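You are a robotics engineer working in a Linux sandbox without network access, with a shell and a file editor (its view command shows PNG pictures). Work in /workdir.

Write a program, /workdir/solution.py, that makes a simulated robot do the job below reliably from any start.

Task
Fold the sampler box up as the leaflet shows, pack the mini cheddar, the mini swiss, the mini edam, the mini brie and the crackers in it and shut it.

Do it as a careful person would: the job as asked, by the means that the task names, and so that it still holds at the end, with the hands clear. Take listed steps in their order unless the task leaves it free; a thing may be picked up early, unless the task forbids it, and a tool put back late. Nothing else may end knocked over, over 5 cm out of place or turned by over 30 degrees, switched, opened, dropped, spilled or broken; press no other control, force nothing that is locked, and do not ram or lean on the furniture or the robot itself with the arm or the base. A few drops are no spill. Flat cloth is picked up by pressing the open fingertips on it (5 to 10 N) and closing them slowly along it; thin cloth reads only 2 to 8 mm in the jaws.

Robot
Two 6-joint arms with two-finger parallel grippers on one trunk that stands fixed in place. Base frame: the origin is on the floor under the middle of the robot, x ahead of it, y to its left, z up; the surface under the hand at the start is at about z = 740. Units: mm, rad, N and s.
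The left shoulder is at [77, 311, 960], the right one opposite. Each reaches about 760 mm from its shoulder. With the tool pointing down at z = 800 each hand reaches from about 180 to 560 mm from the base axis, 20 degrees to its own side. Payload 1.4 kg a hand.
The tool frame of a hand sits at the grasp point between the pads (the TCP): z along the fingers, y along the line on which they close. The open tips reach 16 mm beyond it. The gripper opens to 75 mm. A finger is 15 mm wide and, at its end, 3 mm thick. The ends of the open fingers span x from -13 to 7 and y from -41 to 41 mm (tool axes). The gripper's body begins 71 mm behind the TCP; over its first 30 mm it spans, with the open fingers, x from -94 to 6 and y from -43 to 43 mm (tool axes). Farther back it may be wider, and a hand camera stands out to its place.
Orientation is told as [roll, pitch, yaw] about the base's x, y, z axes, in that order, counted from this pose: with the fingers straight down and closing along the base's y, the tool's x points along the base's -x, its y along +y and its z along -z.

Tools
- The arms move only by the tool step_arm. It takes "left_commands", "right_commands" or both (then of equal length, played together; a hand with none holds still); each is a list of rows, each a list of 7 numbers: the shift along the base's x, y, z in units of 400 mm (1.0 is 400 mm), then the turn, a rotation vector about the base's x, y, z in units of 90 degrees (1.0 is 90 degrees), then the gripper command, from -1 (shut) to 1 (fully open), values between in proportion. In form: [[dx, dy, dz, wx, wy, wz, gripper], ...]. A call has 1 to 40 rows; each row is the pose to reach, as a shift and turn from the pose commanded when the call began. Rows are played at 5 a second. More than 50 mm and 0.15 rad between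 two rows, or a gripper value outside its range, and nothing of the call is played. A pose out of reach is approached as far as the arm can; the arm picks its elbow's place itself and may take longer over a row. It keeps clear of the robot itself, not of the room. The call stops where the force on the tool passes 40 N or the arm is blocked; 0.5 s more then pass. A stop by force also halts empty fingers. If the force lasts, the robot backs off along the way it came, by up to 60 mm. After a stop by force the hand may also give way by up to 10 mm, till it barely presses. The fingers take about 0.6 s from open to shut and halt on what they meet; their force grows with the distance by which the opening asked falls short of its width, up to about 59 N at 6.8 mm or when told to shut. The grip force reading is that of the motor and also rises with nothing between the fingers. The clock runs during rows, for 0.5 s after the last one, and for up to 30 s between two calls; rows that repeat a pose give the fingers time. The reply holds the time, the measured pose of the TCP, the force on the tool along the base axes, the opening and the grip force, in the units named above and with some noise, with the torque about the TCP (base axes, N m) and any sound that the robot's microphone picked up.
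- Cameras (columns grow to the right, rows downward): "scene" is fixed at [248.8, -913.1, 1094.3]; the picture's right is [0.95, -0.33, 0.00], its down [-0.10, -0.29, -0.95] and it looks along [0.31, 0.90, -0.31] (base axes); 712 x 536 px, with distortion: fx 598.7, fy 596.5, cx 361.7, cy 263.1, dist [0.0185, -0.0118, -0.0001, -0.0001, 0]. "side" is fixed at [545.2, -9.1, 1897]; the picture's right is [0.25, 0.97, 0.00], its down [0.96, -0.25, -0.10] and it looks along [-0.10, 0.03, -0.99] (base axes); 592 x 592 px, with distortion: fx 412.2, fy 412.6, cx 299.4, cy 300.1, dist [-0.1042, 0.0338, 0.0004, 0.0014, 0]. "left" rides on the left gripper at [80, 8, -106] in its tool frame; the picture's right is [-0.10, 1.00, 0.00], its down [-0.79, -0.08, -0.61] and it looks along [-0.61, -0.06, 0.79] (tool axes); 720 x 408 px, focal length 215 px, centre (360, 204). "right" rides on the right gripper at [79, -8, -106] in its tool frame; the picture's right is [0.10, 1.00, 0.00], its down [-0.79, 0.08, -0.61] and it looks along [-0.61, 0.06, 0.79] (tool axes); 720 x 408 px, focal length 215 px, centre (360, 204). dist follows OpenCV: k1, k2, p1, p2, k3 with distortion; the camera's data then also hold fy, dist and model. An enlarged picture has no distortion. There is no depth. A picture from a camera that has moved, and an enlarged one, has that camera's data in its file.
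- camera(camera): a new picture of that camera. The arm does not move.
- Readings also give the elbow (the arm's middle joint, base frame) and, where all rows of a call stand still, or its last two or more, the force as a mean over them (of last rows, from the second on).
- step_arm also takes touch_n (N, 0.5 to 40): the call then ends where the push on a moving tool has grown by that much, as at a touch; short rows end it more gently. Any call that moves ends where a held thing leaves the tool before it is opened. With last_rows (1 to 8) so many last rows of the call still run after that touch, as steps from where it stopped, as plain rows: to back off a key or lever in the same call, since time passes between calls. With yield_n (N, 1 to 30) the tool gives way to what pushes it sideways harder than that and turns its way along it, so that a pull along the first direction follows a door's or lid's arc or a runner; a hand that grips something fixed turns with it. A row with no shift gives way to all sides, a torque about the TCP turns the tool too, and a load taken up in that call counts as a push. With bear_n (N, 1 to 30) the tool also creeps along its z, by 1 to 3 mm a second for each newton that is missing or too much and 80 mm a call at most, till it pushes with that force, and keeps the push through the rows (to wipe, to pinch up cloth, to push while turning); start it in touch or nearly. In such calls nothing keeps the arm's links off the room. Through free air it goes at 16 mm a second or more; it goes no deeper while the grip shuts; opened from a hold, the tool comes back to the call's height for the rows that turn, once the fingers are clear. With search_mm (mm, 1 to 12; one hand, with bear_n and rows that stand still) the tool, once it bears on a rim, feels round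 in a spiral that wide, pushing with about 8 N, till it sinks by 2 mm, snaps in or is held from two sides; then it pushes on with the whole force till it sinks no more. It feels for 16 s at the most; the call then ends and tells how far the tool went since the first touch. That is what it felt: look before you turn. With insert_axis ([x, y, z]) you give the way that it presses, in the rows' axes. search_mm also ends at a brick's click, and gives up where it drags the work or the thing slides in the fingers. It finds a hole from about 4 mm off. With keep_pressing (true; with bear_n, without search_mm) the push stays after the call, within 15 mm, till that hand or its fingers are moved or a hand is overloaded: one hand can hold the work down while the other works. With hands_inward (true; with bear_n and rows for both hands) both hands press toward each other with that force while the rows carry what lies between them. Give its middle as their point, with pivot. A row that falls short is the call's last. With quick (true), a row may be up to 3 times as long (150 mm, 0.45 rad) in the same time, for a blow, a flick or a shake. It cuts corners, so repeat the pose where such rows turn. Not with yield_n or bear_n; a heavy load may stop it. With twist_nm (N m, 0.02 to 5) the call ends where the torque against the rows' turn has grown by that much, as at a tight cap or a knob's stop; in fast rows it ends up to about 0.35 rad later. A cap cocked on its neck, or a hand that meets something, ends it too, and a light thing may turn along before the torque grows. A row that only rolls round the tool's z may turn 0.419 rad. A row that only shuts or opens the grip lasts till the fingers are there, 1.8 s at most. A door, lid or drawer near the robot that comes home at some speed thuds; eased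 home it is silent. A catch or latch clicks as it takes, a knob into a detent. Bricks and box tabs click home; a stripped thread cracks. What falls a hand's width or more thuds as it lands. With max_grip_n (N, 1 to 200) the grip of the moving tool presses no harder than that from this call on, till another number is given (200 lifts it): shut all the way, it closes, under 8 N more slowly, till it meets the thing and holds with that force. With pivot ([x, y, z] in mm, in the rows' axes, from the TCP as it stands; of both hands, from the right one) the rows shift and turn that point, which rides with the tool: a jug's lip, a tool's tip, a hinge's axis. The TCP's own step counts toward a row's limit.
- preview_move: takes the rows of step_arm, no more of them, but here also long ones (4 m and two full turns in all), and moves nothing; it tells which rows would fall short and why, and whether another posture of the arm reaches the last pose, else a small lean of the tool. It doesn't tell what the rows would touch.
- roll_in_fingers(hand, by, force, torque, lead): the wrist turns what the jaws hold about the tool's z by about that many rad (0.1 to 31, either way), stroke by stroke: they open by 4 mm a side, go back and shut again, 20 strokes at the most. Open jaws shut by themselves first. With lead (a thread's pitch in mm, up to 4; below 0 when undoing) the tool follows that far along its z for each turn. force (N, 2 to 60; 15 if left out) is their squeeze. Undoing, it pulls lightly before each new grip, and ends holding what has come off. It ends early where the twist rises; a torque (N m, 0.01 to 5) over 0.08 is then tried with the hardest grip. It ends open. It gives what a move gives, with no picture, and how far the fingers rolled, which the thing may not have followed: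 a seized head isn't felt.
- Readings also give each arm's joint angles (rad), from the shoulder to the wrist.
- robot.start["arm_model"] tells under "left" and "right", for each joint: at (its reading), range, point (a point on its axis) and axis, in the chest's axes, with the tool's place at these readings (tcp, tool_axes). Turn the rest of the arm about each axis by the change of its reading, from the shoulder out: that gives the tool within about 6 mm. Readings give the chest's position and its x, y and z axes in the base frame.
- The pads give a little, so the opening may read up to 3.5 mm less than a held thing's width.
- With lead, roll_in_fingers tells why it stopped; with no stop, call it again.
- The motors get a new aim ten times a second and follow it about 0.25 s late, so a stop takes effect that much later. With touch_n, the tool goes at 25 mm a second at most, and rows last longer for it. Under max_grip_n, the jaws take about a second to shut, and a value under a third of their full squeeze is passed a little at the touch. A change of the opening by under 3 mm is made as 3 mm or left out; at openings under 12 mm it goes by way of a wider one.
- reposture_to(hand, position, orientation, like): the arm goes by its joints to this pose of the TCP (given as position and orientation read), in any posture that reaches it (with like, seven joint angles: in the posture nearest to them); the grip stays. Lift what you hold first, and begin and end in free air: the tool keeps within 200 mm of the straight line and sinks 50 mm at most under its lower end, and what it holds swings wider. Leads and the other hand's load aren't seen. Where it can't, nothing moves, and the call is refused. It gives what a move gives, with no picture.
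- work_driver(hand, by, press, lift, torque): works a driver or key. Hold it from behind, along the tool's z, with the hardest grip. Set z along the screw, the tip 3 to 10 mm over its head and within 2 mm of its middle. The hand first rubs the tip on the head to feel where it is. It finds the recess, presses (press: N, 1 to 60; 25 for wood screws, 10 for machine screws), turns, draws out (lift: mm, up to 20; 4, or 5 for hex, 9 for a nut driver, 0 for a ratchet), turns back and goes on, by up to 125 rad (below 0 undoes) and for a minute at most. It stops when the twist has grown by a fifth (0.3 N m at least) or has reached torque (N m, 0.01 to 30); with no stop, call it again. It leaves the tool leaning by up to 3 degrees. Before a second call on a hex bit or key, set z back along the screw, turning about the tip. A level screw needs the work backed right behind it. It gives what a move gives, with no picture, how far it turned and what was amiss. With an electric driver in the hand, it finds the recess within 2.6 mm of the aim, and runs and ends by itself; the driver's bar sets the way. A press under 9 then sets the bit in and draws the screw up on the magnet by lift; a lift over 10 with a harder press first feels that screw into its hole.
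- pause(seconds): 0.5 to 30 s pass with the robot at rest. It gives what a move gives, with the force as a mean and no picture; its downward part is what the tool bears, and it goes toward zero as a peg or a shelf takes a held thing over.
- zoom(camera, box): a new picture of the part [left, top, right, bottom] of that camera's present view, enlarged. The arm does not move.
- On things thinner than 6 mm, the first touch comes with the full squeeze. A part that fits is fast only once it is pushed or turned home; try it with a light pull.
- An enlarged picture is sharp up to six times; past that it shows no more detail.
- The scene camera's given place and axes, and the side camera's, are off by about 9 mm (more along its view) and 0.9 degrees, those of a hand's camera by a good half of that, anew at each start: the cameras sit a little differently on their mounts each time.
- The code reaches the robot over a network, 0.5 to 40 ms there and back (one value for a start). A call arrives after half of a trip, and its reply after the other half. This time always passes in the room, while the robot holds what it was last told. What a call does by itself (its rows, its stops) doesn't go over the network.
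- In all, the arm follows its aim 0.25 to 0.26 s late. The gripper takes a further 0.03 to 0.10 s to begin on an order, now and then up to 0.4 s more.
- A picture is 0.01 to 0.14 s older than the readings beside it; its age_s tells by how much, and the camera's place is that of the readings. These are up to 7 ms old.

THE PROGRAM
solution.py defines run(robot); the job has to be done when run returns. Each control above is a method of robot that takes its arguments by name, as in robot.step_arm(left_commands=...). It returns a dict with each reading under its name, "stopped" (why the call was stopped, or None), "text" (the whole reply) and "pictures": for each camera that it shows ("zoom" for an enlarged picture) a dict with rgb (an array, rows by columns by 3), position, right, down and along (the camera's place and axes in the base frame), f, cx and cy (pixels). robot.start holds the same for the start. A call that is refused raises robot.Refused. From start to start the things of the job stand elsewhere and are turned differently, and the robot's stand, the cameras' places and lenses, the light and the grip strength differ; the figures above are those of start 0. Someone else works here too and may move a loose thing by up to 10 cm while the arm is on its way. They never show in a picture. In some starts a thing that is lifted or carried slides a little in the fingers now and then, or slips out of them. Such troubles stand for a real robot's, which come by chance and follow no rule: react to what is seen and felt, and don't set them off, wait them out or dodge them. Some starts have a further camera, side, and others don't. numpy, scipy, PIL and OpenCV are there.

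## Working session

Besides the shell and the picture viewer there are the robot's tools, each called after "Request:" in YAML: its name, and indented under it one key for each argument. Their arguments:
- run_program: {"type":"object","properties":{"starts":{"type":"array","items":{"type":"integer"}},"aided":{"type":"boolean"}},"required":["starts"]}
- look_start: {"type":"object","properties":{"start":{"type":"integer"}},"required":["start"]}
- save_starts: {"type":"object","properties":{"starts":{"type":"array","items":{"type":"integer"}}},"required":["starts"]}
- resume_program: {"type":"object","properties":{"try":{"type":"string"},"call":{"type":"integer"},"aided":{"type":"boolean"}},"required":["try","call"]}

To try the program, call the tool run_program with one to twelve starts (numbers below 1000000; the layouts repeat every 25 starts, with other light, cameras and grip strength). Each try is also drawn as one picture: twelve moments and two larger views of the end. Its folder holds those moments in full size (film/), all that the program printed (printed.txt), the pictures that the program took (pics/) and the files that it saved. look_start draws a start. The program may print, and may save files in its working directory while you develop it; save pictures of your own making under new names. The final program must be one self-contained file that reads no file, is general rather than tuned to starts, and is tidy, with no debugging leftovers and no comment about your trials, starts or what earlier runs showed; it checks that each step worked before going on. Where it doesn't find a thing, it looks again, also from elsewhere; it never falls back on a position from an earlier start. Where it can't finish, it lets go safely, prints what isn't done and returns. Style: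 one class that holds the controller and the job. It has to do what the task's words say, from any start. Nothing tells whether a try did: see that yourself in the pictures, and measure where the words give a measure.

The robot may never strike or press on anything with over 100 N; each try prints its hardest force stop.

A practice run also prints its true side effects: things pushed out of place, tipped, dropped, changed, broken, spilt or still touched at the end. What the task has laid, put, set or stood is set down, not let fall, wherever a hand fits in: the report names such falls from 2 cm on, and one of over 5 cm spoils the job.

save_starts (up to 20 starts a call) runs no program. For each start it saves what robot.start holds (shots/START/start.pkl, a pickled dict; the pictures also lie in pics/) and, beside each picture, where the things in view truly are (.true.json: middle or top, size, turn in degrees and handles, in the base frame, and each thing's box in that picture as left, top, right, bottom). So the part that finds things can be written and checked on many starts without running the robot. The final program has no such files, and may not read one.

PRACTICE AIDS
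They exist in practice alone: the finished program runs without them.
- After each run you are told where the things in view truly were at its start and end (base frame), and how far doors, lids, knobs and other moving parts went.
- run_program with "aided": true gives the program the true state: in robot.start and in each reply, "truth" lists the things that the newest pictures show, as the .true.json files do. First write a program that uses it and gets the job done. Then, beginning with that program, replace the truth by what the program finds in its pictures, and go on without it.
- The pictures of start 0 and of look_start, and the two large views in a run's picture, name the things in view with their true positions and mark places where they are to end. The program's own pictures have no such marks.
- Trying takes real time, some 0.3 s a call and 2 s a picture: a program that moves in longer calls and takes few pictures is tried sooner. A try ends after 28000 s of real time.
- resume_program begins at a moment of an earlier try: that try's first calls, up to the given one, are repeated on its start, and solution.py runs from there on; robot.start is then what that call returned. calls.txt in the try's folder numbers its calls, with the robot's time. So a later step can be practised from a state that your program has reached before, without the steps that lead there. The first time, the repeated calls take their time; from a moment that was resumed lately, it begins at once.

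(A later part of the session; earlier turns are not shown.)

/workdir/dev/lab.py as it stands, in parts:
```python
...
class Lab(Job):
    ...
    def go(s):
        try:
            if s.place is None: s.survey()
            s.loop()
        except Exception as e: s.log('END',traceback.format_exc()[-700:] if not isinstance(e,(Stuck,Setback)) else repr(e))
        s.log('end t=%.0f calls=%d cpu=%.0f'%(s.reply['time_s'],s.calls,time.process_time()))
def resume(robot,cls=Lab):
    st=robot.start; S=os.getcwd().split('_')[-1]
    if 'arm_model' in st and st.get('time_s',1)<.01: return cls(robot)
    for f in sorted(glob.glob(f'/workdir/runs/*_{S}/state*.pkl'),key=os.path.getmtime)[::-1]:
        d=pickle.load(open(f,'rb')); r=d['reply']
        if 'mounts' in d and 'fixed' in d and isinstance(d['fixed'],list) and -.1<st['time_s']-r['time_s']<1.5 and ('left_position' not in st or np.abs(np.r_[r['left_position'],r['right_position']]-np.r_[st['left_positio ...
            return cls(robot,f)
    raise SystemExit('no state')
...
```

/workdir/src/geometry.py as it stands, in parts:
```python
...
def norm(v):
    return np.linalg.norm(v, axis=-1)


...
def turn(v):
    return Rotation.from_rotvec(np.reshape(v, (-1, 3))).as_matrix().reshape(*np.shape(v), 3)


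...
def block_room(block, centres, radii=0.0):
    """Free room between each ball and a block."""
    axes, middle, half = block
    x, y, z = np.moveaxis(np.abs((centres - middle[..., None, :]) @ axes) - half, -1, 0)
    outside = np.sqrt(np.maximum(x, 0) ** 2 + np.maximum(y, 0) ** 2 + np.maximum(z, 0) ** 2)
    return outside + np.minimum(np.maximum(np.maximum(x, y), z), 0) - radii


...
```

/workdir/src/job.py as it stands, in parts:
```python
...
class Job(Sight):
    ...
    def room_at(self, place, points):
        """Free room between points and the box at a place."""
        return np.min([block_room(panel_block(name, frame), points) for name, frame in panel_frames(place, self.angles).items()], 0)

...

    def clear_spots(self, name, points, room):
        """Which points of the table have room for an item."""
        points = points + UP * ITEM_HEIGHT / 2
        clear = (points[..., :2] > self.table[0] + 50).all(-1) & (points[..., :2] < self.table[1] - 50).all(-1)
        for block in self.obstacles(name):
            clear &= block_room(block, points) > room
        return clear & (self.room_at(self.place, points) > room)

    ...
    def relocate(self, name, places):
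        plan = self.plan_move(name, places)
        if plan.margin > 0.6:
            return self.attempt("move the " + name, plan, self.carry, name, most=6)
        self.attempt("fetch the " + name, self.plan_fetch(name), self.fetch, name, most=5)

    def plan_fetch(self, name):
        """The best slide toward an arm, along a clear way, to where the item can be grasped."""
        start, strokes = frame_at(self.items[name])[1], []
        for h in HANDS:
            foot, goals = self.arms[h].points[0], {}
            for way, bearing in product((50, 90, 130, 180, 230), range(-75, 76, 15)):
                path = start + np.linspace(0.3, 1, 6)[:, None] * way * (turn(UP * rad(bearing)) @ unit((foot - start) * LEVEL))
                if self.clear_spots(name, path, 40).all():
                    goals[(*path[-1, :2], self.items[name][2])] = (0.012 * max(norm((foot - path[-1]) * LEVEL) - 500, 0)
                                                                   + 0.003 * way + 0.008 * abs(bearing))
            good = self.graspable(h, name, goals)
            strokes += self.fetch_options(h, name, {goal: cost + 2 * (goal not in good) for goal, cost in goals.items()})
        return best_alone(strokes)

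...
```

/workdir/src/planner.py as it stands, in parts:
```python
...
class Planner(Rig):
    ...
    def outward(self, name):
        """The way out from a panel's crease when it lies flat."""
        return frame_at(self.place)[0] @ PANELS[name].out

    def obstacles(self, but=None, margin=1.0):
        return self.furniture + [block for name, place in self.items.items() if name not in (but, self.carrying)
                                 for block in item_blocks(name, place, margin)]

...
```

```bash
cd /workdir; cat src/vision.py src/sight.py dev/lab.py
```

```text
from geometry import *

# ------------------------------------------------------------------ pictures


def camera_of(picture):
    return nearest_rotation(np.array([picture[k] for k in ("right", "down", "along")]).T), np.array(picture["position"])


def project(picture, pose, points):
    d = (points - pose[1]) @ pose[0]
    x, y = d[..., 0] / np.maximum(d[..., 2], 1.0), d[..., 1] / np.maximum(d[..., 2], 1.0)
    if "dist" in picture:
        k1, k2, p1, p2, k3 = picture["dist"]
        r = np.minimum(x * x + y * y, 1.5)
        gain = 1 + r * (k1 + r * (k2 + r * k3))
        x, y = x * gain + 2 * p1 * x * y + p2 * (r + 2 * x * x), y * gain + p1 * (r + 2 * y * y) + 2 * p2 * x * y
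    return np.stack([picture["cx"] + picture["f"] * x, picture["cy"] + picture.get("fy", picture["f"]) * y], -1)


def in_view(picture, pose, points, border=3, uv=None):
    uv = project(picture, pose, points) if uv is None else uv
    height, width = picture["rgb"].shape[:2]
    return (((points - pose[1]) @ pose[0][:, 2] > 30) & (uv > border).all(-1)
            & (uv[..., 0] < width - border) & (uv[..., 1] < height - border))


def sample(image, uv):
    uv = uv.astype(np.float32) - np.float32(0.5)
    return cv2.remap(image, uv[..., 0], uv[..., 1], cv2.INTER_LINEAR, borderMode=cv2.BORDER_REPLICATE)


def colour_masks(picture):
    """Pixels that have the colour of card, and pixels that have the colour of the table."""
    smooth = cv2.GaussianBlur(picture["rgb"].astype(np.float32), (0, 0), 1.0)
    red, green, blue = np.moveaxis(smooth, 2, 0)
    total = red + green + blue + 10
    card = ((red - green) / total > 0.03) & ((green - blue) / total > 0.015) & (total > 110) & (blue / total > 0.17)
    return card.astype(np.float32), ((green - red) / total > 0.05).astype(np.float32) * (green > blue)


def flat_outline(step=5.0):
    points, directions = [], []
    for panel in PANELS.values():
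        for a, b in zip(panel.outline, np.roll(panel.outline, -1, 0)):
            along, count = unit(b - a), int(np.linalg.norm(b - a) // step)
            for i in range(count):
                p = a + (b - a) * (i + 0.5) / count
                outside = (float(p[0] + 6 * along[1]), float(p[1] - 6 * along[0]))
                if all(cv2.pointPolygonTest(q.outline, outside, False) < 0 for q in PANELS.values()):
                    points.append([*p, CARD])
                    directions.append([*along, 0])
    return np.array(points), np.array(directions)


FLAT_POINTS, FLAT_DIRECTIONS = flat_outline()


def locate_blank(views, near=None, cell=5.0):
    """Coarse place (x, y, yaw) of the flat blank from (picture, pose) pairs, with the share that matches."""
    xs, ys = np.arange(-150, 1100, cell), np.arange(-800, 800, cell)
    ground = np.stack(np.broadcast_arrays(xs[:, None], ys[None], TABLE + CARD), -1)
    votes = np.zeros(ground.shape[:2], np.float32)
    for picture, pose in views:
        card, table = colour_masks(picture)
        votes += sample(card - table, project(picture, pose, ground)) * in_view(picture, pose, ground)
    votes = np.clip(votes, -1, 1)
    half, best = int(430 / cell), (-np.inf, None)
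    padded = cv2.copyMakeBorder(votes, half, half, half, half, cv2.BORDER_CONSTANT, value=0)
    for yaw in rad(np.arange(0, 360, 2.0)) if near is None else near[2] + rad(np.arange(-12, 13, 2.0)):
        shape = np.zeros((2 * half + 1,) * 2, np.uint8)
        for panel in PANELS.values():
            corners = (panel.outline @ turn(UP * yaw)[:2, :2].T / cell + half)[:, ::-1]
            cv2.fillPoly(shape, [np.round(corners * 16).astype(np.int32)], 1, shift=4)
        kernel = 2.0 * shape - cv2.dilate(shape, np.ones((13, 13), np.uint8))
        score = cv2.matchTemplate(padded, kernel.astype(np.float32), cv2.TM_CCORR) / np.abs(kernel).sum()
        i, j = np.unravel_index(score.argmax(), score.shape)
        best = max(best, (score[i, j], (xs[i], ys[j], yaw)), key=lambda b: b[0])
    return np.array(best[1]), best[0]


def fit_camera_to_blank(picture, pose, place):
    """Camera pose from the flat blank's outline, with its information matrix; None if too little of it shows."""
    frame, origin = frame_at(place)
    points, directions = origin + FLAT_POINTS @ frame.T, FLAT_DIRECTIONS @ frame.T
    red = picture["rgb"][..., 0].astype(np.float32)
    card, table = colour_masks(picture)
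    card = cv2.GaussianBlur(card, (0, 0), 1.0)
    R, t = pose
    for span in (25, 16, 10, 6, 3, 2, 2):
        uv = project(picture, (R, t), points)
        normal = unit(project(picture, (R, t), points + directions / 2) - uv)[:, ::-1] * [-1, 1]
        step = 0.5 if span > 4 else 0.25
        offsets, k = np.arange(-span - 2, span + 2.01, step), int(0.75 / step)
        lines = uv[:, None] + normal[:, None] * offsets[:, None]
        profile = sample(card * 120 if span > 4 else red, lines)
        drop = np.pad(profile[:, :-2 * k] - profile[:, 2 * k:], ((0, 0), (k, k)))
        score = drop * sample(table, lines + 6 * normal[:, None]) * (sample(card, lines - 3 * normal[:, None]) > 0.5)
        found, strength = peaks(score * np.exp(-0.5 * (offsets / span) ** 2), drop, offsets)
        good = (strength > 8) & in_view(picture, (R, t), points)
        if good.sum() < 40:
            return None
        targets, sigma = (uv + normal * found[:, None])[good], max(0.3, span / 5)

        def misfit(x):
            seen = project(picture, (turn(x[3:]) @ R, t + x[:3]), points[good])
            return np.sum((seen - targets) * normal[good], 1)

        for _ in range(4):
            r, J = linearise(misfit, [0.1] * 3 + [1e-4] * 3)
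            weight = 1 / (sigma ** 2 + r ** 2)
            information = J.T @ (J * weight[:, None])
            x = -np.linalg.solve(information + np.diag([1 / 25] * 3 + [1e3] * 3), J.T @ (weight * r))
            R, t = turn(x[3:]) @ R, t + x[:3]
    return SimpleNamespace(R=R, t=t, information=information, count=good.sum()) if np.median(abs(r)) < 0.5 else None


def peaks(score, value, offsets):
    """For each row, the offset with the best score, refined on value, and that score."""
    rows, j = np.arange(len(score)), np.clip(score.argmax(1), 1, len(offsets) - 2)
    before, here, after = value[rows, j - 1], value[rows, j], value[rows, j + 1]
    shift = 0.5 * (before - after) / np.minimum(before - 2 * here + after, -1e-6)
    return offsets[j] + (offsets[1] - offsets[0]) * np.clip(shift, -1, 1), score[rows, j]


def linearise(function, steps):
    value = function(np.zeros(len(steps)))
    return value, np.array([(function(e * h) - value) / h for e, h in zip(np.eye(len(steps)), steps)]).T


def study(picture, pose, distance):
    """A view: which pixels show the table, card or something dark, and where the card has edges."""
    red, green, blue = np.moveaxis(cv2.GaussianBlur(picture["rgb"].astype(np.float32), (0, 0), 0.8), 2, 0)
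    total = red + green + blue + 10
    warm, sallow = (red - green) / total, (green - blue) / total
    table = ramp(warm, -0.035, -0.065) * ramp(sallow, 0.01, 0.03)
    card = ramp(warm, 0.012, 0.03) * ramp(warm, 0.17, 0.13) * ramp(sallow, 0.02, 0.04) * ramp(sallow, 0.19, 0.15)
    view = SimpleNamespace(picture=picture, pose=pose, total=total, warm=warm, sallow=sallow, table=table, card=card,
                           pale=ramp(np.hypot(warm, sallow), 0.06, 0.04) * ramp(total, 170, 230), edges={})
    slopes = np.array([[cv2.Sobel(layer, cv2.CV_32F, 1 - axis, axis) / 8 for axis in (0, 1)] for layer in (np.log(total), 4 * warm)])
    scale = float(np.clip(picture["f"] / distance, 0.4, 2.0))
    gx, gy = slopes.transpose(1, 0, 2, 3) / np.sqrt((slopes ** 2).sum((0, 1)) + (0.035 / max(scale, 1)) ** 2)
    near_card = cv2.dilate(card, np.ones((7, 7), np.uint8))
    tensor = np.dstack([(gx * gx).sum(0), (gx * gy).sum(0), (gy * gy).sum(0)]).astype(np.float32) * near_card[..., None]
    known = np.minimum(card + table, 1)
    for blur in (3.0, 0.8):
        view.edges[blur] = cv2.GaussianBlur(np.dstack([tensor * max(1, blur / 1.5), known]), (0, 0), blur * scale)
    return view


def probe(view, image, points):
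    """The image's values where points of shape (m, n, 3) show, and nought outside the picture."""
    uv = project(view.picture, view.pose, points)
    values = sample(image, uv)
    return (values.T * in_view(view.picture, view.pose, points, uv=uv).T).T


def locate_furniture(views, place, cell=4.0):
    """The table's lowest and highest corner, and the place (x, y, yaw) of the middle of the leaflet's foot."""
    xs, ys = np.arange(60, 1100, cell), np.arange(-900, 900, cell)
    ground = np.stack(np.broadcast_arrays(xs[:, None], ys[None], TABLE), -1)
    green, pale = (np.max([probe(view, getattr(view, n), ground) for view in views], 0) for n in ("table", "pale"))
    half, best = int(260 / cell), (-np.inf, None)
    votes = cv2.copyMakeBorder(np.where(green > 0.5, 1, -pale).astype(np.float32), half, half, half, half, cv2.BORDER_CONSTANT, value=0)
    offsets = np.stack(np.meshgrid(*[np.arange(-half, half + 1) * cell] * 2, indexing="ij"), -1)
    for yaw in rad(np.arange(-45, 46, 1.5)):
        behind, along = np.moveaxis(offsets @ turn(UP * yaw)[:2, :2], -1, 0)
        inside = (behind > 0) & (abs(along) < LEAFLET.width / 2)
        kernel = np.where(inside, -1.0 * (behind < 40), (abs(behind) < 30) & (abs(along) < LEAFLET.width / 2 + 40))
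        score = cv2.matchTemplate(votes, kernel.astype(np.float32), cv2.TM_CCORR) / np.abs(kernel).sum() - (xs < place[0])[:, None]
        i, j = np.unravel_index(score.argmax(), score.shape)
        best = max(best, (score[i, j], np.array([xs[i], ys[j], yaw])), key=lambda b: b[0])
    steep = [view for view in views if view.pose[1][2] - TABLE > 2 * (place[0] - 150 - view.pose[1][0])] or views
    top = np.max([probe(view, view.table * (view.total > 0.6 * np.median(view.total[view.table > 0.5])), ground) for view in steep], 0)
    rows, columns = (np.flatnonzero(counts > 0.25 * counts.max()) for counts in (top.sum(1), green.sum(0)))
    return np.array([[xs[rows[0]] - cell / 2, ys[columns[0]]], [xs[rows[-1]], ys[columns[-1]]]]), best[1] if best[0] > 0.5 else None
from strokes import *


class Sight(Strokes):
    # ---- calibration

    def survey(self):
        """Find the blank, and from it the joints' offsets and the cameras' true places."""
        for _ in range(4):
            self.find_blank()
            before = self.sight_blank(self.fixed[-1])
            sightings = []
            for h in HANDS:
                for q in self.survey_postures(h):
                    with suppress(Setback):
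                        self.travel(h, q, 75.0, 2)
                        sightings.append((h, self.joints(h) - self.arms[h].offset, self.sight_blank(h, close=False)))
                self.stand_by(h)
            after = self.sight_blank(self.fixed[-1])
            origin = frame_at(self.place)[1]
            if before and after and norm((origin - before.t) @ before.R - (origin - after.t) @ after.R) < 2.5:
                if self.calibrate_arms([sighting for sighting in sightings if sighting[2]]):
                    break
        else:
            raise Setback("the cameras could not be calibrated")
        for name in self.fixed:
            fit = self.sight_blank(name)
            if fit:
                self.mounts[name] = (fit.R, fit.t)
        self.find_furniture()

    def find_blank(self):
        for h in HANDS:
            self.play({h: (self.commands_for(h, self.joint_line(h, self.joints(h), self.parked(h))), 75.0)}, 1)
        self.place, match = locate_blank([self.look(name) for name in self.fixed])
        if match < 0.5:
            self.place, match = locate_blank([self.look(name) for name in self.cameras])
        self.find_furniture()

    def find_furniture(self):
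        names = self.fixed if len(self.fixed) > 1 else self.cameras
        self.table, leaflet = locate_furniture([self.view(name) for name in names], self.place)
        self.furniture = [] if leaflet is None else [leaflet_block(leaflet)]

    def survey_postures(self, h, count=7, n=3000):
        """Varied postures from which the hand's camera sees much of the blank."""
        axes, origin = frame_at(self.place)
        side, draw = np.sign(self.arms[h].points[0][1]), partial(self.chance.uniform, size=(n, 1))
        p = vec(draw(260, 500), side * draw(-40, 260), TABLE + draw(80, 170))
        R = turn(vec(draw(-0.5, 0.5), draw(-0.5, 0.5), 0)) @ turn(draw(-3, 3) * UP) @ DOWN
        q, room = inverse(self.arms[h], p, R)
        eye = p + R @ self.mounts[h][1]
        x, y, z = np.moveaxis((origin + FLAT_POINTS[::6] @ axes.T - eye[:, None]) @ (R @ self.mounts[h][0]), -1, 0)
        seen = ((abs(x) < 1.55 * z) & (y > -0.85 * z) & (y < np.where(abs(x) < 0.8 * z, -0.05, 0.85) * z)).mean(1)
        options = q[(room > 0.15) & (eye[:, 2] > TABLE + 130) & (seen > 0.45)]
        options = options[self.transit_room(h, options, 75.0) > 40]
        chosen = [options.mean(0)]
        for _ in range(count):
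            chosen.append(options[norm((options[:, None] - np.array(chosen)) * [1.5, 1, 1, 1.3, 1.5, 0.6]).min(1).argmax()])
        return sorted(chosen[1:], key=lambda q: q[5])

    def sight_blank(self, name, close=True):
        """Where a camera must be for the flat blank to lie at its supposed place."""
        axes, origin = frame_at(self.place)
        picture, pose = self.look(name, origin + FLAT_POINTS @ axes.T if close else None, 30)
        seen, _ = locate_blank([(picture, pose)], near=self.place)
        fit = fit_camera_to_blank(picture, pose, seen)
        if fit:
            spin = axes @ frame_at(seen)[0].T
            both = np.kron(np.eye(2), spin)
            return changed(fit, R=spin @ fit.R, t=spin @ (fit.t - frame_at(seen)[1]) + origin, information=both @ fit.information @ both.T)

    def calibrate_arms(self, sightings):
        """Fit the blank's place, the joints' offsets, the stands and the cameras' mounts; odd sightings are left out."""
        origin = frame_at(self.place)[1]
        scatter = np.diag([0.4 ** 2] * 3 + [rad(0.15) ** 2] * 3)
        scales = np.r_[40, 40, rad(4), np.tile(np.r_[rad([0.7, 1.3, 1.0, 2, 1.5, 2.5]), 3, 3, 3, rad([0.35] * 3), 7, 3, 3, rad([0.2, 0.4])], 2)]

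        def unpack(x, h):
            own, foot = x[3 + 17 * HANDS.index(h):][:17], self.arms[h].points[0]
            lean = turn(vec(own[15], own[16] + STAND_LEAN, 0))
            return (changed(self.arms[h], offset=own[:6], stand=(lean, foot + own[12:15] - lean @ foot)),
                    (turn(own[9:12]) @ self.mounts[h][0], self.mounts[h][1] + own[6:9]))

        def misfit(scaled):
            x, out = scaled * scales, [scaled]
            spin, models = turn(UP * x[2]), {h: unpack(x, h) for h in HANDS}
            for (h, q, fit), root in zip(sightings, roots):
                arm, (R, t) = models[h]
                p, tool = forward(arm, q + arm.offset)[:2]
                seen = spin @ (fit.t - origin) + origin + x[:3] * LEVEL
                out.append(root @ np.r_[p + tool @ t - seen, turn_of(tool @ R @ (spin @ fit.R).T)])
            return np.concatenate(out)

        while all(sum(sighting[0] == h for sighting in sightings) >= 4 for h in HANDS):
            roots = [np.linalg.cholesky(np.linalg.inv(scatter + 4 * np.linalg.inv(fit.information))).T for _, _, fit in sightings]
            result = least_squares(misfit, np.zeros(len(scales)), loss="soft_l1", f_scale=2.0)
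            self.errors = errors = norm(result.fun[len(scales):].reshape(-1, 6))
            if errors.max() < 7:
                x = result.x * scales
                self.place = self.place + x[:3]
                for h in HANDS:
                    self.arms[h], self.mounts[h] = unpack(x, h)
                return True
            del sightings[errors.argmax()]
        return False

    # ---- watching

    def view(self, name, points=None):
        picture, pose = self.look(name, points)
        return study(picture, pose, norm(pose[1] - frame_at(self.place)[1]))

    def box_corners(self, margin=25.0):
        points = np.vstack([t + np.c_[PANELS[name].outline, np.zeros(len(PANELS[name].outline))] @ R.T for name, (R, t) in self.frames().items()])
        return np.vstack([points + margin * shift for shift in (AHEAD, -AHEAD, ACROSS, -ACROSS, UP)])
import os,sys
os.environ.setdefault('OMP_NUM_THREADS','1'); os.environ.setdefault('OPENBLAS_NUM_THREADS','1')
sys.path.insert(0,os.environ.get('SRC','/workdir/src'))
from job import *
import pickle,time,glob,traceback
cv2.setNumThreads(1)
np.set_printoptions(precision=1,suppress=True,linewidth=220)
TRUE={'front wall':'front','wall top':'top','inner wall':'inner','back wall':'back','lid':'lid','lid flap':'flap',
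 'right side':'side+','left side':'side-','right front ear':'front ear+','left front ear':'front ear-','right back ear':'back ear+','left back ear':'back ear-','right lid wing':'wing+','left lid wing':'wing-'}
SH={n:n.replace('front ear','fe').replace('back ear','be').replace('side','s').replace('wing','w') for n in CREASES}
def fa(a): return ' '.join(f'{SH[n]}={v:.0f}' for n,v in a.items() if abs(v)>2.5)
def fp(p): return f'({p[0]:.0f},{p[1]:.0f},{np.degrees(p[2])%360:.0f})'
def fs(o): return f"{o.hand[0]}{o.margin:.1f} "+','.join(f"{k[:3]}={np.round(v).astype(int)}".replace(' ','_') for k,v in o.pick.items())
class Lab(Job):
    aided=True; stop_after=None; rich=True
    def __init__(s,robot,state=None):
        s.clicked=False; s.seen=None; s.told={}; s.truth={}; s.calls=0; s.shots=[]; s.notes=[]; s.cpu=0
        if state:
            s.__dict__.update(pickle.load(open(state,'rb'))); s.robot=robot
            if 'left_position' in robot.start: s.reply=robot.start
            if s.seen is None and s.place is not None: s.seen=dict(s.angles)
        else: super().__init__(robot)
    def log(s,*a):
        with open('log.txt','a') as f: print(*a,file=f)
    def call(s,name,**a):
        try: r=super().call(name,**a)
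        finally: s.calls+=1
        for t in r.get('truth') or []: s.truth[t['name'].replace('sampler box ','')]=t
        if s.seen is not None and r.get('truth'): s.seen.update({TRUE[n]:t['now'] for t in r['truth'] for n in [t['name'].replace('sampler box ','')] if n in TRUE and 'now' in t})
        for l in r['text'].split('\n'):
            if 'heard' in l: s.notes.append(f'[{s.calls} {l[:40]}]')
        if r.get('stopped'): s.notes.append(f"[{s.calls} STOP {r['stopped'][11:95]}]")
        if name=='preview_move' and 'short' in r['text']: s.notes.append(f"[{s.calls} {r['text'][:170]}]")
        if name=='step_arm':
            with open('moves.pkl','ab') as f: pickle.dump(dict(n=s.calls,t=r['time_s'],place=s.place,**{h:dict(cmd=s.command[h].copy(),q=s.read_joints(h),F=np.array(r[h+'_contact_force']),gap=s.gap(h),push=s.pushes[h].copy(),trim=s.trim[h].copy()) for h in HANDS}),f)
        return r
    def look(s,name,points=None,margin=12):
        pic,pose=super().look(name,points,margin)
        s.shots.append(dict(n=s.calls,cam=name,zoom=points is not None,pose=pose,meta={k:v for k,v in pic.items() if k!='rgb'})); return pic,pose
    def save(s):
        pickle.dump({k:v for k,v in s.__dict__.items() if k not in('robot','stop_after','rich','aided','around','watch','names','cams','chunk','span')},open(f'state{s.calls}.pkl','wb'))
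    def mine(s,t):
        R,d,a=s.bias; return np.r_[R@np.array(t['centre'][:2])+d,rad(t['yaw'])+a]
    def true_state(s):
        T=s.truth; box=s.mine(T['sampler box']) if 'sampler box' in T else None
        return box,{TRUE[n]:t['now'] for n,t in T.items() if n in TRUE and 'now' in t},{n.split()[-1]:s.mine(t) for n,t in T.items() if n.split()[-1] in ITEMS and 'goal' not in n}
    def record(s,kind,**more):
        with open('obs.pkl','ab') as f: pickle.dump(dict(kind=kind,shots=s.shots,place=s.place,angles=dict(s.angles),items=dict(s.items),truth=s.true_state() if s.truth else None,raw=s.truth,
            balls=[arm_balls(s.arms[h],s.joints(h)) for h in HANDS],hands=[hand_balls(*s.pose(h),s.gap(h)) for h in HANDS],table=s.table,furniture=s.furniture,**more),f)
    def survey(s):
        super().survey(); s.log('survey t=%.0f'%s.reply['time_s'],fp(s.place),'errors',s.errors,'table',s.table.ravel())
        if s.truth:
            T=s.truth['sampler box']; a=wrapped(s.place[2]-rad(T['yaw'])); R=turn(UP*a)[:2,:2]; s.bias=(R,s.place[:2]-R@np.array(T['centre'][:2]),a)
            s.log('  bias',s.place[:2]-T['centre'][:2],np.round(np.degrees(a),2))
    def stand_by(s,*hands):
        if s.place is not None and s.seen is not None and s.aided and s.pose(s.working)[0][2]<TABLE+230: s.call('camera',camera=s.fixed[-1])
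        super().stand_by(*hands)
    def observe(s):
        s.stand_by(); s.shots=[]; s.truth={}
        if not s.aided: return super().observe()
        if s.seen is None: s.seen=dict.fromkeys(CREASES,0.)
        for name in s.cameras if s.rich else s.fixed: s.look(name,s.box_corners())
        s.look(s.fixed[-1]); s.record('observe',seen=dict(s.seen))
        box,_,items=s.true_state(); moved=box-s.place; moved[2]=np.degrees(wrapped(moved[2]))
        far={n:norm(p[:2]-s.items[n][:2]) for n,p in items.items() if n in s.items}
        news={n:v for n,v in s.seen.items() if abs(v-s.told.get(n,0))>2.5}; s.told.update(news)
        s.place=box; s.angles.update(s.seen); s.items.update(items)
        tilts={n.split()[-1]:t['tilt'] for n,t in s.truth.items() if t.get('tilt',0)>2.5 and n not in TRUE}
        s.log('   ->',fp(box),*(['off',moved] if np.abs(moved).max()>2.5 else []),*[f'{SH[n]}={v:.0f}' for n,v in news.items()],*[f'{n} off {d:.0f}' for n,d in far.items() if d>4],tilts or '',*s.notes); s.notes=[]
    def confirm(s,item=None):
        s.shots=[]; s.truth={}
        if not s.aided: return super().confirm(item)
        if item:
            c=frame_at(s.items[item])[1]; pts=c+70*np.vstack([np.eye(3),-np.eye(3)])*[1,1,.3]
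            for name in (s.fixed[-1],s.working): s.look(name,pts)
        else:
            for name in s.fixed if s.rich else s.fixed[-1:]: s.look(name,s.box_corners())
        s.record('confirm',item=item,seen=dict(s.seen)); box,_,items=s.true_state()
        now,old=(items.get(item),s.items[item]) if item else (box,s.place)
        if now is not None and norm(now[:2]-old[:2])>4: raise Setback(f'{item or "box"} moved by {norm(now[:2]-old[:2]):.0f}')
    def approach(s,stroke):
        try: super().approach(stroke)
        finally:
            m=norm(s.miss(stroke.hand,stroke.keys[1]))
            if m>3: s.notes.append(f'[settle {m:.0f}]')
    def way_to(s,h,goal,gap):
        w=super().way_to(h,goal,gap)
        if s.tightest<-6: s.notes.append(f'[{s.calls} tight {h[0]} {s.tightest:.0f}]')
        return w
    def attempt(s,label,plan,action,*a,**k):
        s.log(f'@{s.mark} t={s.reply["time_s"]:.0f} {label} {plan.score:.1f}',' | '.join(fs(o) for o in plan.strokes))
        super().attempt(label,plan,action,*a,**k)
    def retreat(s):
        s.log('   SETBACK',s.calls,repr(sys.exc_info()[1])[:110],[f.name for f in traceback.extract_tb(sys.exc_info()[2])][-5:],*s.notes); s.notes=[]
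        if s.calls-s.mark>8: s.look(s.fixed[-1],s.box_corners()); s.look(s.fixed[0],s.box_corners())
        super().retreat()
    def work(s):
        s.mark=s.calls; s.save()
        if s.stop_after and s.stop_after(s): return False
        return super().work()
    def go(s):
        try:
            if s.place is None: s.survey()
            s.loop()
        except Exception as e: s.log('END',traceback.format_exc()[-700:] if not isinstance(e,(Stuck,Setback)) else repr(e))
        s.log('end t=%.0f calls=%d cpu=%.0f'%(s.reply['time_s'],s.calls,time.process_time()))
def resume(robot,cls=Lab):
    st=robot.start; S=os.getcwd().split('_')[-1]
    if 'arm_model' in st and st.get('time_s',1)<.01: return cls(robot)
    for f in sorted(glob.glob(f'/workdir/runs/*_{S}/state*.pkl'),key=os.path.getmtime)[::-1]:
        d=pickle.load(open(f,'rb')); r=d['reply']
        if 'mounts' in d and 'fixed' in d and isinstance(d['fixed'],list) and -.1<st['time_s']-r['time_s']<1.5 and ('left_position' not in st or np.abs(np.r_[r['left_position'],r['right_position']]-np.r_[st['left_position'],st['right_position']]).max()<1.5):
            return cls(robot,f)
    raise SystemExit('no state')
def offline(path,cls=Lab):
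    class R: pass
    r=R(); r.start={}; return cls(r,path)
def records(path):
    out=[]
    with open(path,'rb') as f:
        while True:
            try: out.append(pickle.load(f))
            except EOFError: return out
class Watch(Lab):
    """Pictures and truth after each follow() of the named methods."""
    watch=(); chunk=2; cams=('scene',); around=None; names=None
    def peek(s,tag,k=None,h=None):
        s.truth={}
        c=s.around(s) if s.around else s.spot('base',0,0); pts=c+s.span*np.vstack([np.eye(3),-np.eye(3)])*[1,1,.5]
        for name in s.cams: pic,_=s.look(name,pts); cv2.imwrite(f'w{s.calls:04d}_{name}.png',pic['rgb'][...,::-1])
        s.look('side',pts)
        box,a,_=s.true_state(); A=frame_at(s.place)[0]; m=s.miss(h,k)@A if k else ''
        d='' if box is None else np.r_[((box-s.place)*LEVEL)@A[:,:2],np.degrees(wrapped(box[2]-s.place[2]))]
        s.log('    ',s.calls,tag,fa({n:v for n,v in a.items() if s.names is None or n in s.names}),'box',d,'miss',m,'F',np.array(s.reply[h+'_contact_force'])@A,'gap %.1f/%.0f'%(s.gap(h),s.reply[h+'_finger_force']),*s.notes); s.notes=[]
    span=130
    def follow(s,strokes,hold=0,*a,**o):
        names=[f.name for f in traceback.extract_stack()]
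        if names[-2] not in s.watch: return super().follow(strokes,hold,*a,**o)
        n=max(map(len,strokes.values()))
        for i in range(0,n,s.chunk):
            part={h:k[i:i+s.chunk] or k[-1:] for h,k in strokes.items()}; h=next(iter(part))
            try: super().follow(part,hold*(i+s.chunk>=n),*a,**o)
            finally: s.peek('want '+fa({n:float(np.squeeze(v)) for n,v in part[h][-1].angles.items()})+' |',part[h][-1],h)
```

```bash
cd /workdir/dev; cat dry.py d3.py par.sh ll.sh; python dry.py 24 2>&1 | tail -30 | cut -c1-220
```

```text
"""Dry run of the decision logic with ideal outcomes."""
from f3 import *
from lab import *
class Dry(Job):
    def observe(s): pass
    def attempt(s,label,plan,action,*a,most=4):
        s.out.append(f'{label.replace("the ","").replace("make way to","→")[:22]} {plan.margin:.1f}' if plan.margin<ENOUGH or 'aside' in label or label[:4] in('move','fetc') else ('→' if label[:4]=='make' else label[0]))
        s.tries[label]=s.tries.get(label,0)+1
        if s.tries[label]>most: raise Stuck(label)
        if not plan.strokes: raise Setback(label)
        f=getattr(action,'func',action).__name__; a=(*getattr(action,'args',()),*a); A=s.angles
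        if f=='lift': A[a[0]]=22
        if f=='raise_front': A.update(front=37,top=0,inner=17)
        if f=='crease_top': A.update(front=28,top=52,inner=11)
        if f=='press_tabs': s.clicked=True
        if f in('fold','fold_ear'): A[a[0]]=rest_angle(a[1]) if f=='fold' else 88
        if f=='fold' and a[0] in SIDES: A.update({e:-35 for e in subtree(a[0])[1:]})
        if f=='roll': A.update({'front':90,'top':80,'inner':100,'side+':89,'side-':89})
        if f=='prop': A.update(back=14)
        if f=='swing': A.update(back=31)
        if f=='shut': A.update(back=90,lid=90)
        if f=='shift': s.place=a[0]
        if f=='fetch': s.items[a[0]]=plan.strokes[0].pick['goal']
        if f=='carry': s.items[a[0]]=plan.strokes[1].pick['place']
    def retreat(s): pass
if __name__=='__main__':
  for k in map(int,sys.argv[1:]):
    c=world(k,Dry); c.out=[]; t=time.time()
    try: c.loop()
    except Stuck as e: c.out.append('STUCK '+str(e))
    print(k,'%.0fs'%(time.time()-t),len(c.out),' '.join(o if len(o)==1 else f'[{o}]' for o in c.out),flush=True)
from dry import *
class D(Dry):
    def relocate(s,name,places):
        print(name,'at',fp(s.items[name]),len(places),'places',sorted({(int(p[0]),int(p[1])) for p in places}),'margin',s.plan_move(name,places).margin,{n:fp(p) for n,p in s.items.items()},fp(s.place),s.table.ravel())
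        for h in HANDS: print('   ',h,[(o.pick['grip'].tolist(),round(float(o.margin),1)) for o in s.grasp_options(h,name,{tuple(s.items[name]):0})][:6])
        super().relocate(name,places)
c=world(24,D); c.out=[]
for i in range(5): c.work()
#!/bin/bash
# par.sh script args... : split args over two processes
export OMP_NUM_THREADS=1 OPENBLAS_NUM_THREADS=1
s=$1; shift; a=(); b=(); i=0
for x in "$@"; do if (( i++ % 2 )); then b+=($x); else a+=($x); fi; done
timeout 560 python $s "${a[@]}" > /tmp/a.txt 2>/tmp/a.err & timeout 560 python $s "${b[@]}" > /tmp/b.txt 2>/tmp/b.err; wait
cat /tmp/a.txt /tmp/b.txt | ${SORT:-sort -s -n -k1,1} | cut -c1-${W:-420}; tail -n 6 /tmp/a.err; cmp -s /tmp/a.err /tmp/b.err || tail -n 4 /tmp/b.err
#!/bin/bash
# last run's log
cut -c1-${W:-230} $(ls -d /workdir/runs/*/ | tail -1)log.txt | sed "$2" | tail -n ${1:-30}
24 35s 10 l f [move edam 4.3] [fetch brie 4.8] [fetch brie 6.2] [fetch brie 4.9] [fetch brie 5.1] [fetch brie 4.4] [fetch brie 2.4] [STUCK fetch the brie]
```

```bash
cd /workdir; python - <<'EOF'
import re
s=open('src/job.py').read()
old=s[s.index('    def clear_spots('):s.index('    def relocate(')]
new='''    def room_for(self, name, points):
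        """Free room round points of the table for an item; none near the table's edges."""
        points = points + UP * ITEM_HEIGHT / 2
        inside = (points[..., :2] > self.table[0] + 50).all(-1) & (points[..., :2] < self.table[1] - 50).all(-1)
        return inside * np.min([self.room_at(self.place, points), *(block_room(block, points) for block in self.obstacles(name))], 0)

    def spare_places(self, name):
        """Clear places within reach; crosswise to the arm is best, as an item can then be taken either way round."""
        places = {}
        for h in HANDS:
            foot = self.arms[h].points[0]
            rings = [(radius, rad(bearing) * np.sign(foot[1])) for radius in (300, 370, 440, 500, 560) for bearing in range(-38, 75, 7)]
            points = np.array([foot * LEVEL + TABLE * UP + radius * turn(UP * heading)[:, 0] for radius, heading in rings])
            for point, (_, heading), room in zip(points, rings, self.room_for(name, points)):
                cost = 0.002 * norm(point[:2] - self.items[name][:2]) + 0.08 * max(65 - room, 0)
                for yaw in (0, 60, 90, 120, 180, -60, -90, -120) if room > 45 else ():
                    places[point[0], point[1], heading + rad(yaw)] = cost + 0.008 * abs(abs(yaw) - 90)
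        return places

    def set_aside(self, name):
        """Put an item beyond the ends of the blank, or as nearly so as there is room."""
        side = np.sign(self.outward("front")[1])

        def short(place):
            return max(min(side * place[1] + 430, 400 - side * place[1]), 0)

        least = np.clip(short(self.items[name]) - 20, 0, 60)
        self.relocate(name, {place: cost + 0.05 * short(place) for place, cost in self.spare_places(name).items() if short(place) <= least})

'''
s=s.replace(old,new).replace('if self.clear_spots(name, path, 40).all():','if self.room_for(name, path).min() > 40:')
open('src/job.py','w').write(s)
EOF
cd dev; ./par.sh dry.py $(seq 0 24)
```

```text
0 20s 35 l f [move swiss 3.1] [move cheddar 4.9] → l f f f → f f → l r c r p l f l f l f r f → p [fetch edam 4.5] p p [move brie 2.5] p p s
1 14s 35 l f [move crackers 3.9] [move swiss 4.2] → l f f f → f f → l r c r p l f l f l f r f → p p p [fetch brie 2.7] [move brie 2.5] p p s
2 16s 34 l f [move crackers 5.0] → l f f f → f f → l r c r p l f l f l f r f → p p [fetch swiss 1.8] p [move brie 1.3] p p s
3 17s 35 l f [move swiss 3.7] [move cheddar 5.0] → l f f f → f f [move brie 2.6] → l r c r p l f l f l f r f → p [move edam 2.0] p p p p s
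4 20s 34 l f [move cheddar 2.4] → l f f f → f f → l r c r p l f l f l f r f → p p [move swiss 4.8] p [move brie 4.7] p p s
5 15s 33 l f → l f f f → f f [move cheddar 5.0] → l r c r p l f l f l f r f → [move crackers 1.5] p p p p p s
6 18s 35 l f → l f f f [move swiss 4.3] → f f → l r c r p l f l f l f r f → [move crackers 1.5] p [fetch edam 3.1] p p [move brie 1.7] p p s
7 13s 34 l f → l f f f → f f [move edam 5.2] → l r c r p l f l f l f r f → p p p [move brie 2.5] p [move cheddar 1.9] p s
8 19s 35 l f → l f → f f → f f [move edam 2.6] [move cheddar 4.4] → l r c r p l f l f l f r f → p p p [move brie 3.9] p p s
9 13s 34 l f → l f f f → f f [move edam 5.2] → l r c r p l f l f l f r f → p p [move swiss 4.2] p [fetch brie 3.5] p p s
10 15s 33 l f → l f f f [move crackers 2.6] → f f → l r c r p l f l f l f r f → p p p p [move cheddar 2.4] p s
11 17s 36 l f → l f f f → f f [move brie 4.8] → l r c r p l f l f l f r f → [fetch crackers 4.6] [move crackers 1.0] p [move edam 2.5] p [move swiss 3.6] p p p s
12 17s 33 l f [move crackers 4.7] [move swiss 3.1] → l f f f → f f → l r c r p l f l f l f r f → p p p p p s
13 16s 36 l f [move swiss 4.6] → l f f f → f f [move edam 5.2] [move cheddar 2.6] → l r c r p l f l f l f r f → p p p [fetch brie 3.3] [move brie 2.5] p p s
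14 16s 33 l f → l f f f → f f [move cheddar 4.1] → l r c r p l f l f l f r f → p [fetch edam 3.3] p p p p s
15 18s 34 l f [move swiss 4.5] → l f f f → f f → l → r c r p l f l f l f r f → p p p [fetch brie 4.8] p p s
16 17s 37 l f → l f f → f f → f [move cheddar 5.0] → l r c r p l f l f l f r f → [fetch crackers 2.9] [fetch crackers 4.8] p [fetch edam 4.2] p [fetch swiss 3.9] p p p s
17 15s 34 l f [move edam 2.6] → l f f f [move brie 2.6] → f f → l r c r p l f l f l f r f → p p [move swiss 4.7] p p p s
18 16s 35 l f → l f f f [move crackers 2.6] → f f → l r c r p l f l f l f r f → p p [move swiss 3.9] p [move brie 4.8] p [move cheddar 2.0] p s
19 13s 34 l f → l f f f → f f [move edam 4.8] → l r c r p l f l f l f r f → p p [move swiss 3.4] p [move brie 2.5] p p s
20 15s 34 l f [move swiss 5.2] → l f f f → f f → l r c r p l f l f l f r f → p [fetch edam 3.5] p p [move brie 1.3] p p s
21 17s 35 l f → l f f f [move swiss 2.6] → f f → l r c r p l f l f l f r f → [move crackers 2.0] p [move edam 2.3] p p [fetch brie 3.0] p p s
22 24s 35 l f [move edam 5.2] [move cheddar 2.6] [→ lift side+ 0.6] l f → f f → f f → l r c r p l f l f l f r f → p p p [move brie 1.9] p p s
23 18s 35 l f [move edam 2.3] [move swiss 5.2] → l f f f → f f → l r c r p l f l f l f r f → [fetch crackers 3.5] p p p [fetch brie 3.8] p p s
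24 27s 34 l f [move edam 4.3] [move brie 2.1] → l f → f f → f f → l r c r p l f l f l f r f → p p p p p s
```

```bash
cd /workdir; cat > solution.py <<'EOF'
import sys; sys.path.insert(0,'/workdir/dev')
from lab import *
def run(robot): resume(robot).go()
EOF
df -h /workdir | tail -1; free -g | head -2
```

```text
/dev/vda        252G  4.1G   78G   6% /
               total        used        free      shared  buff/cache   available
Mem:               3           0           3           0           0           3
```

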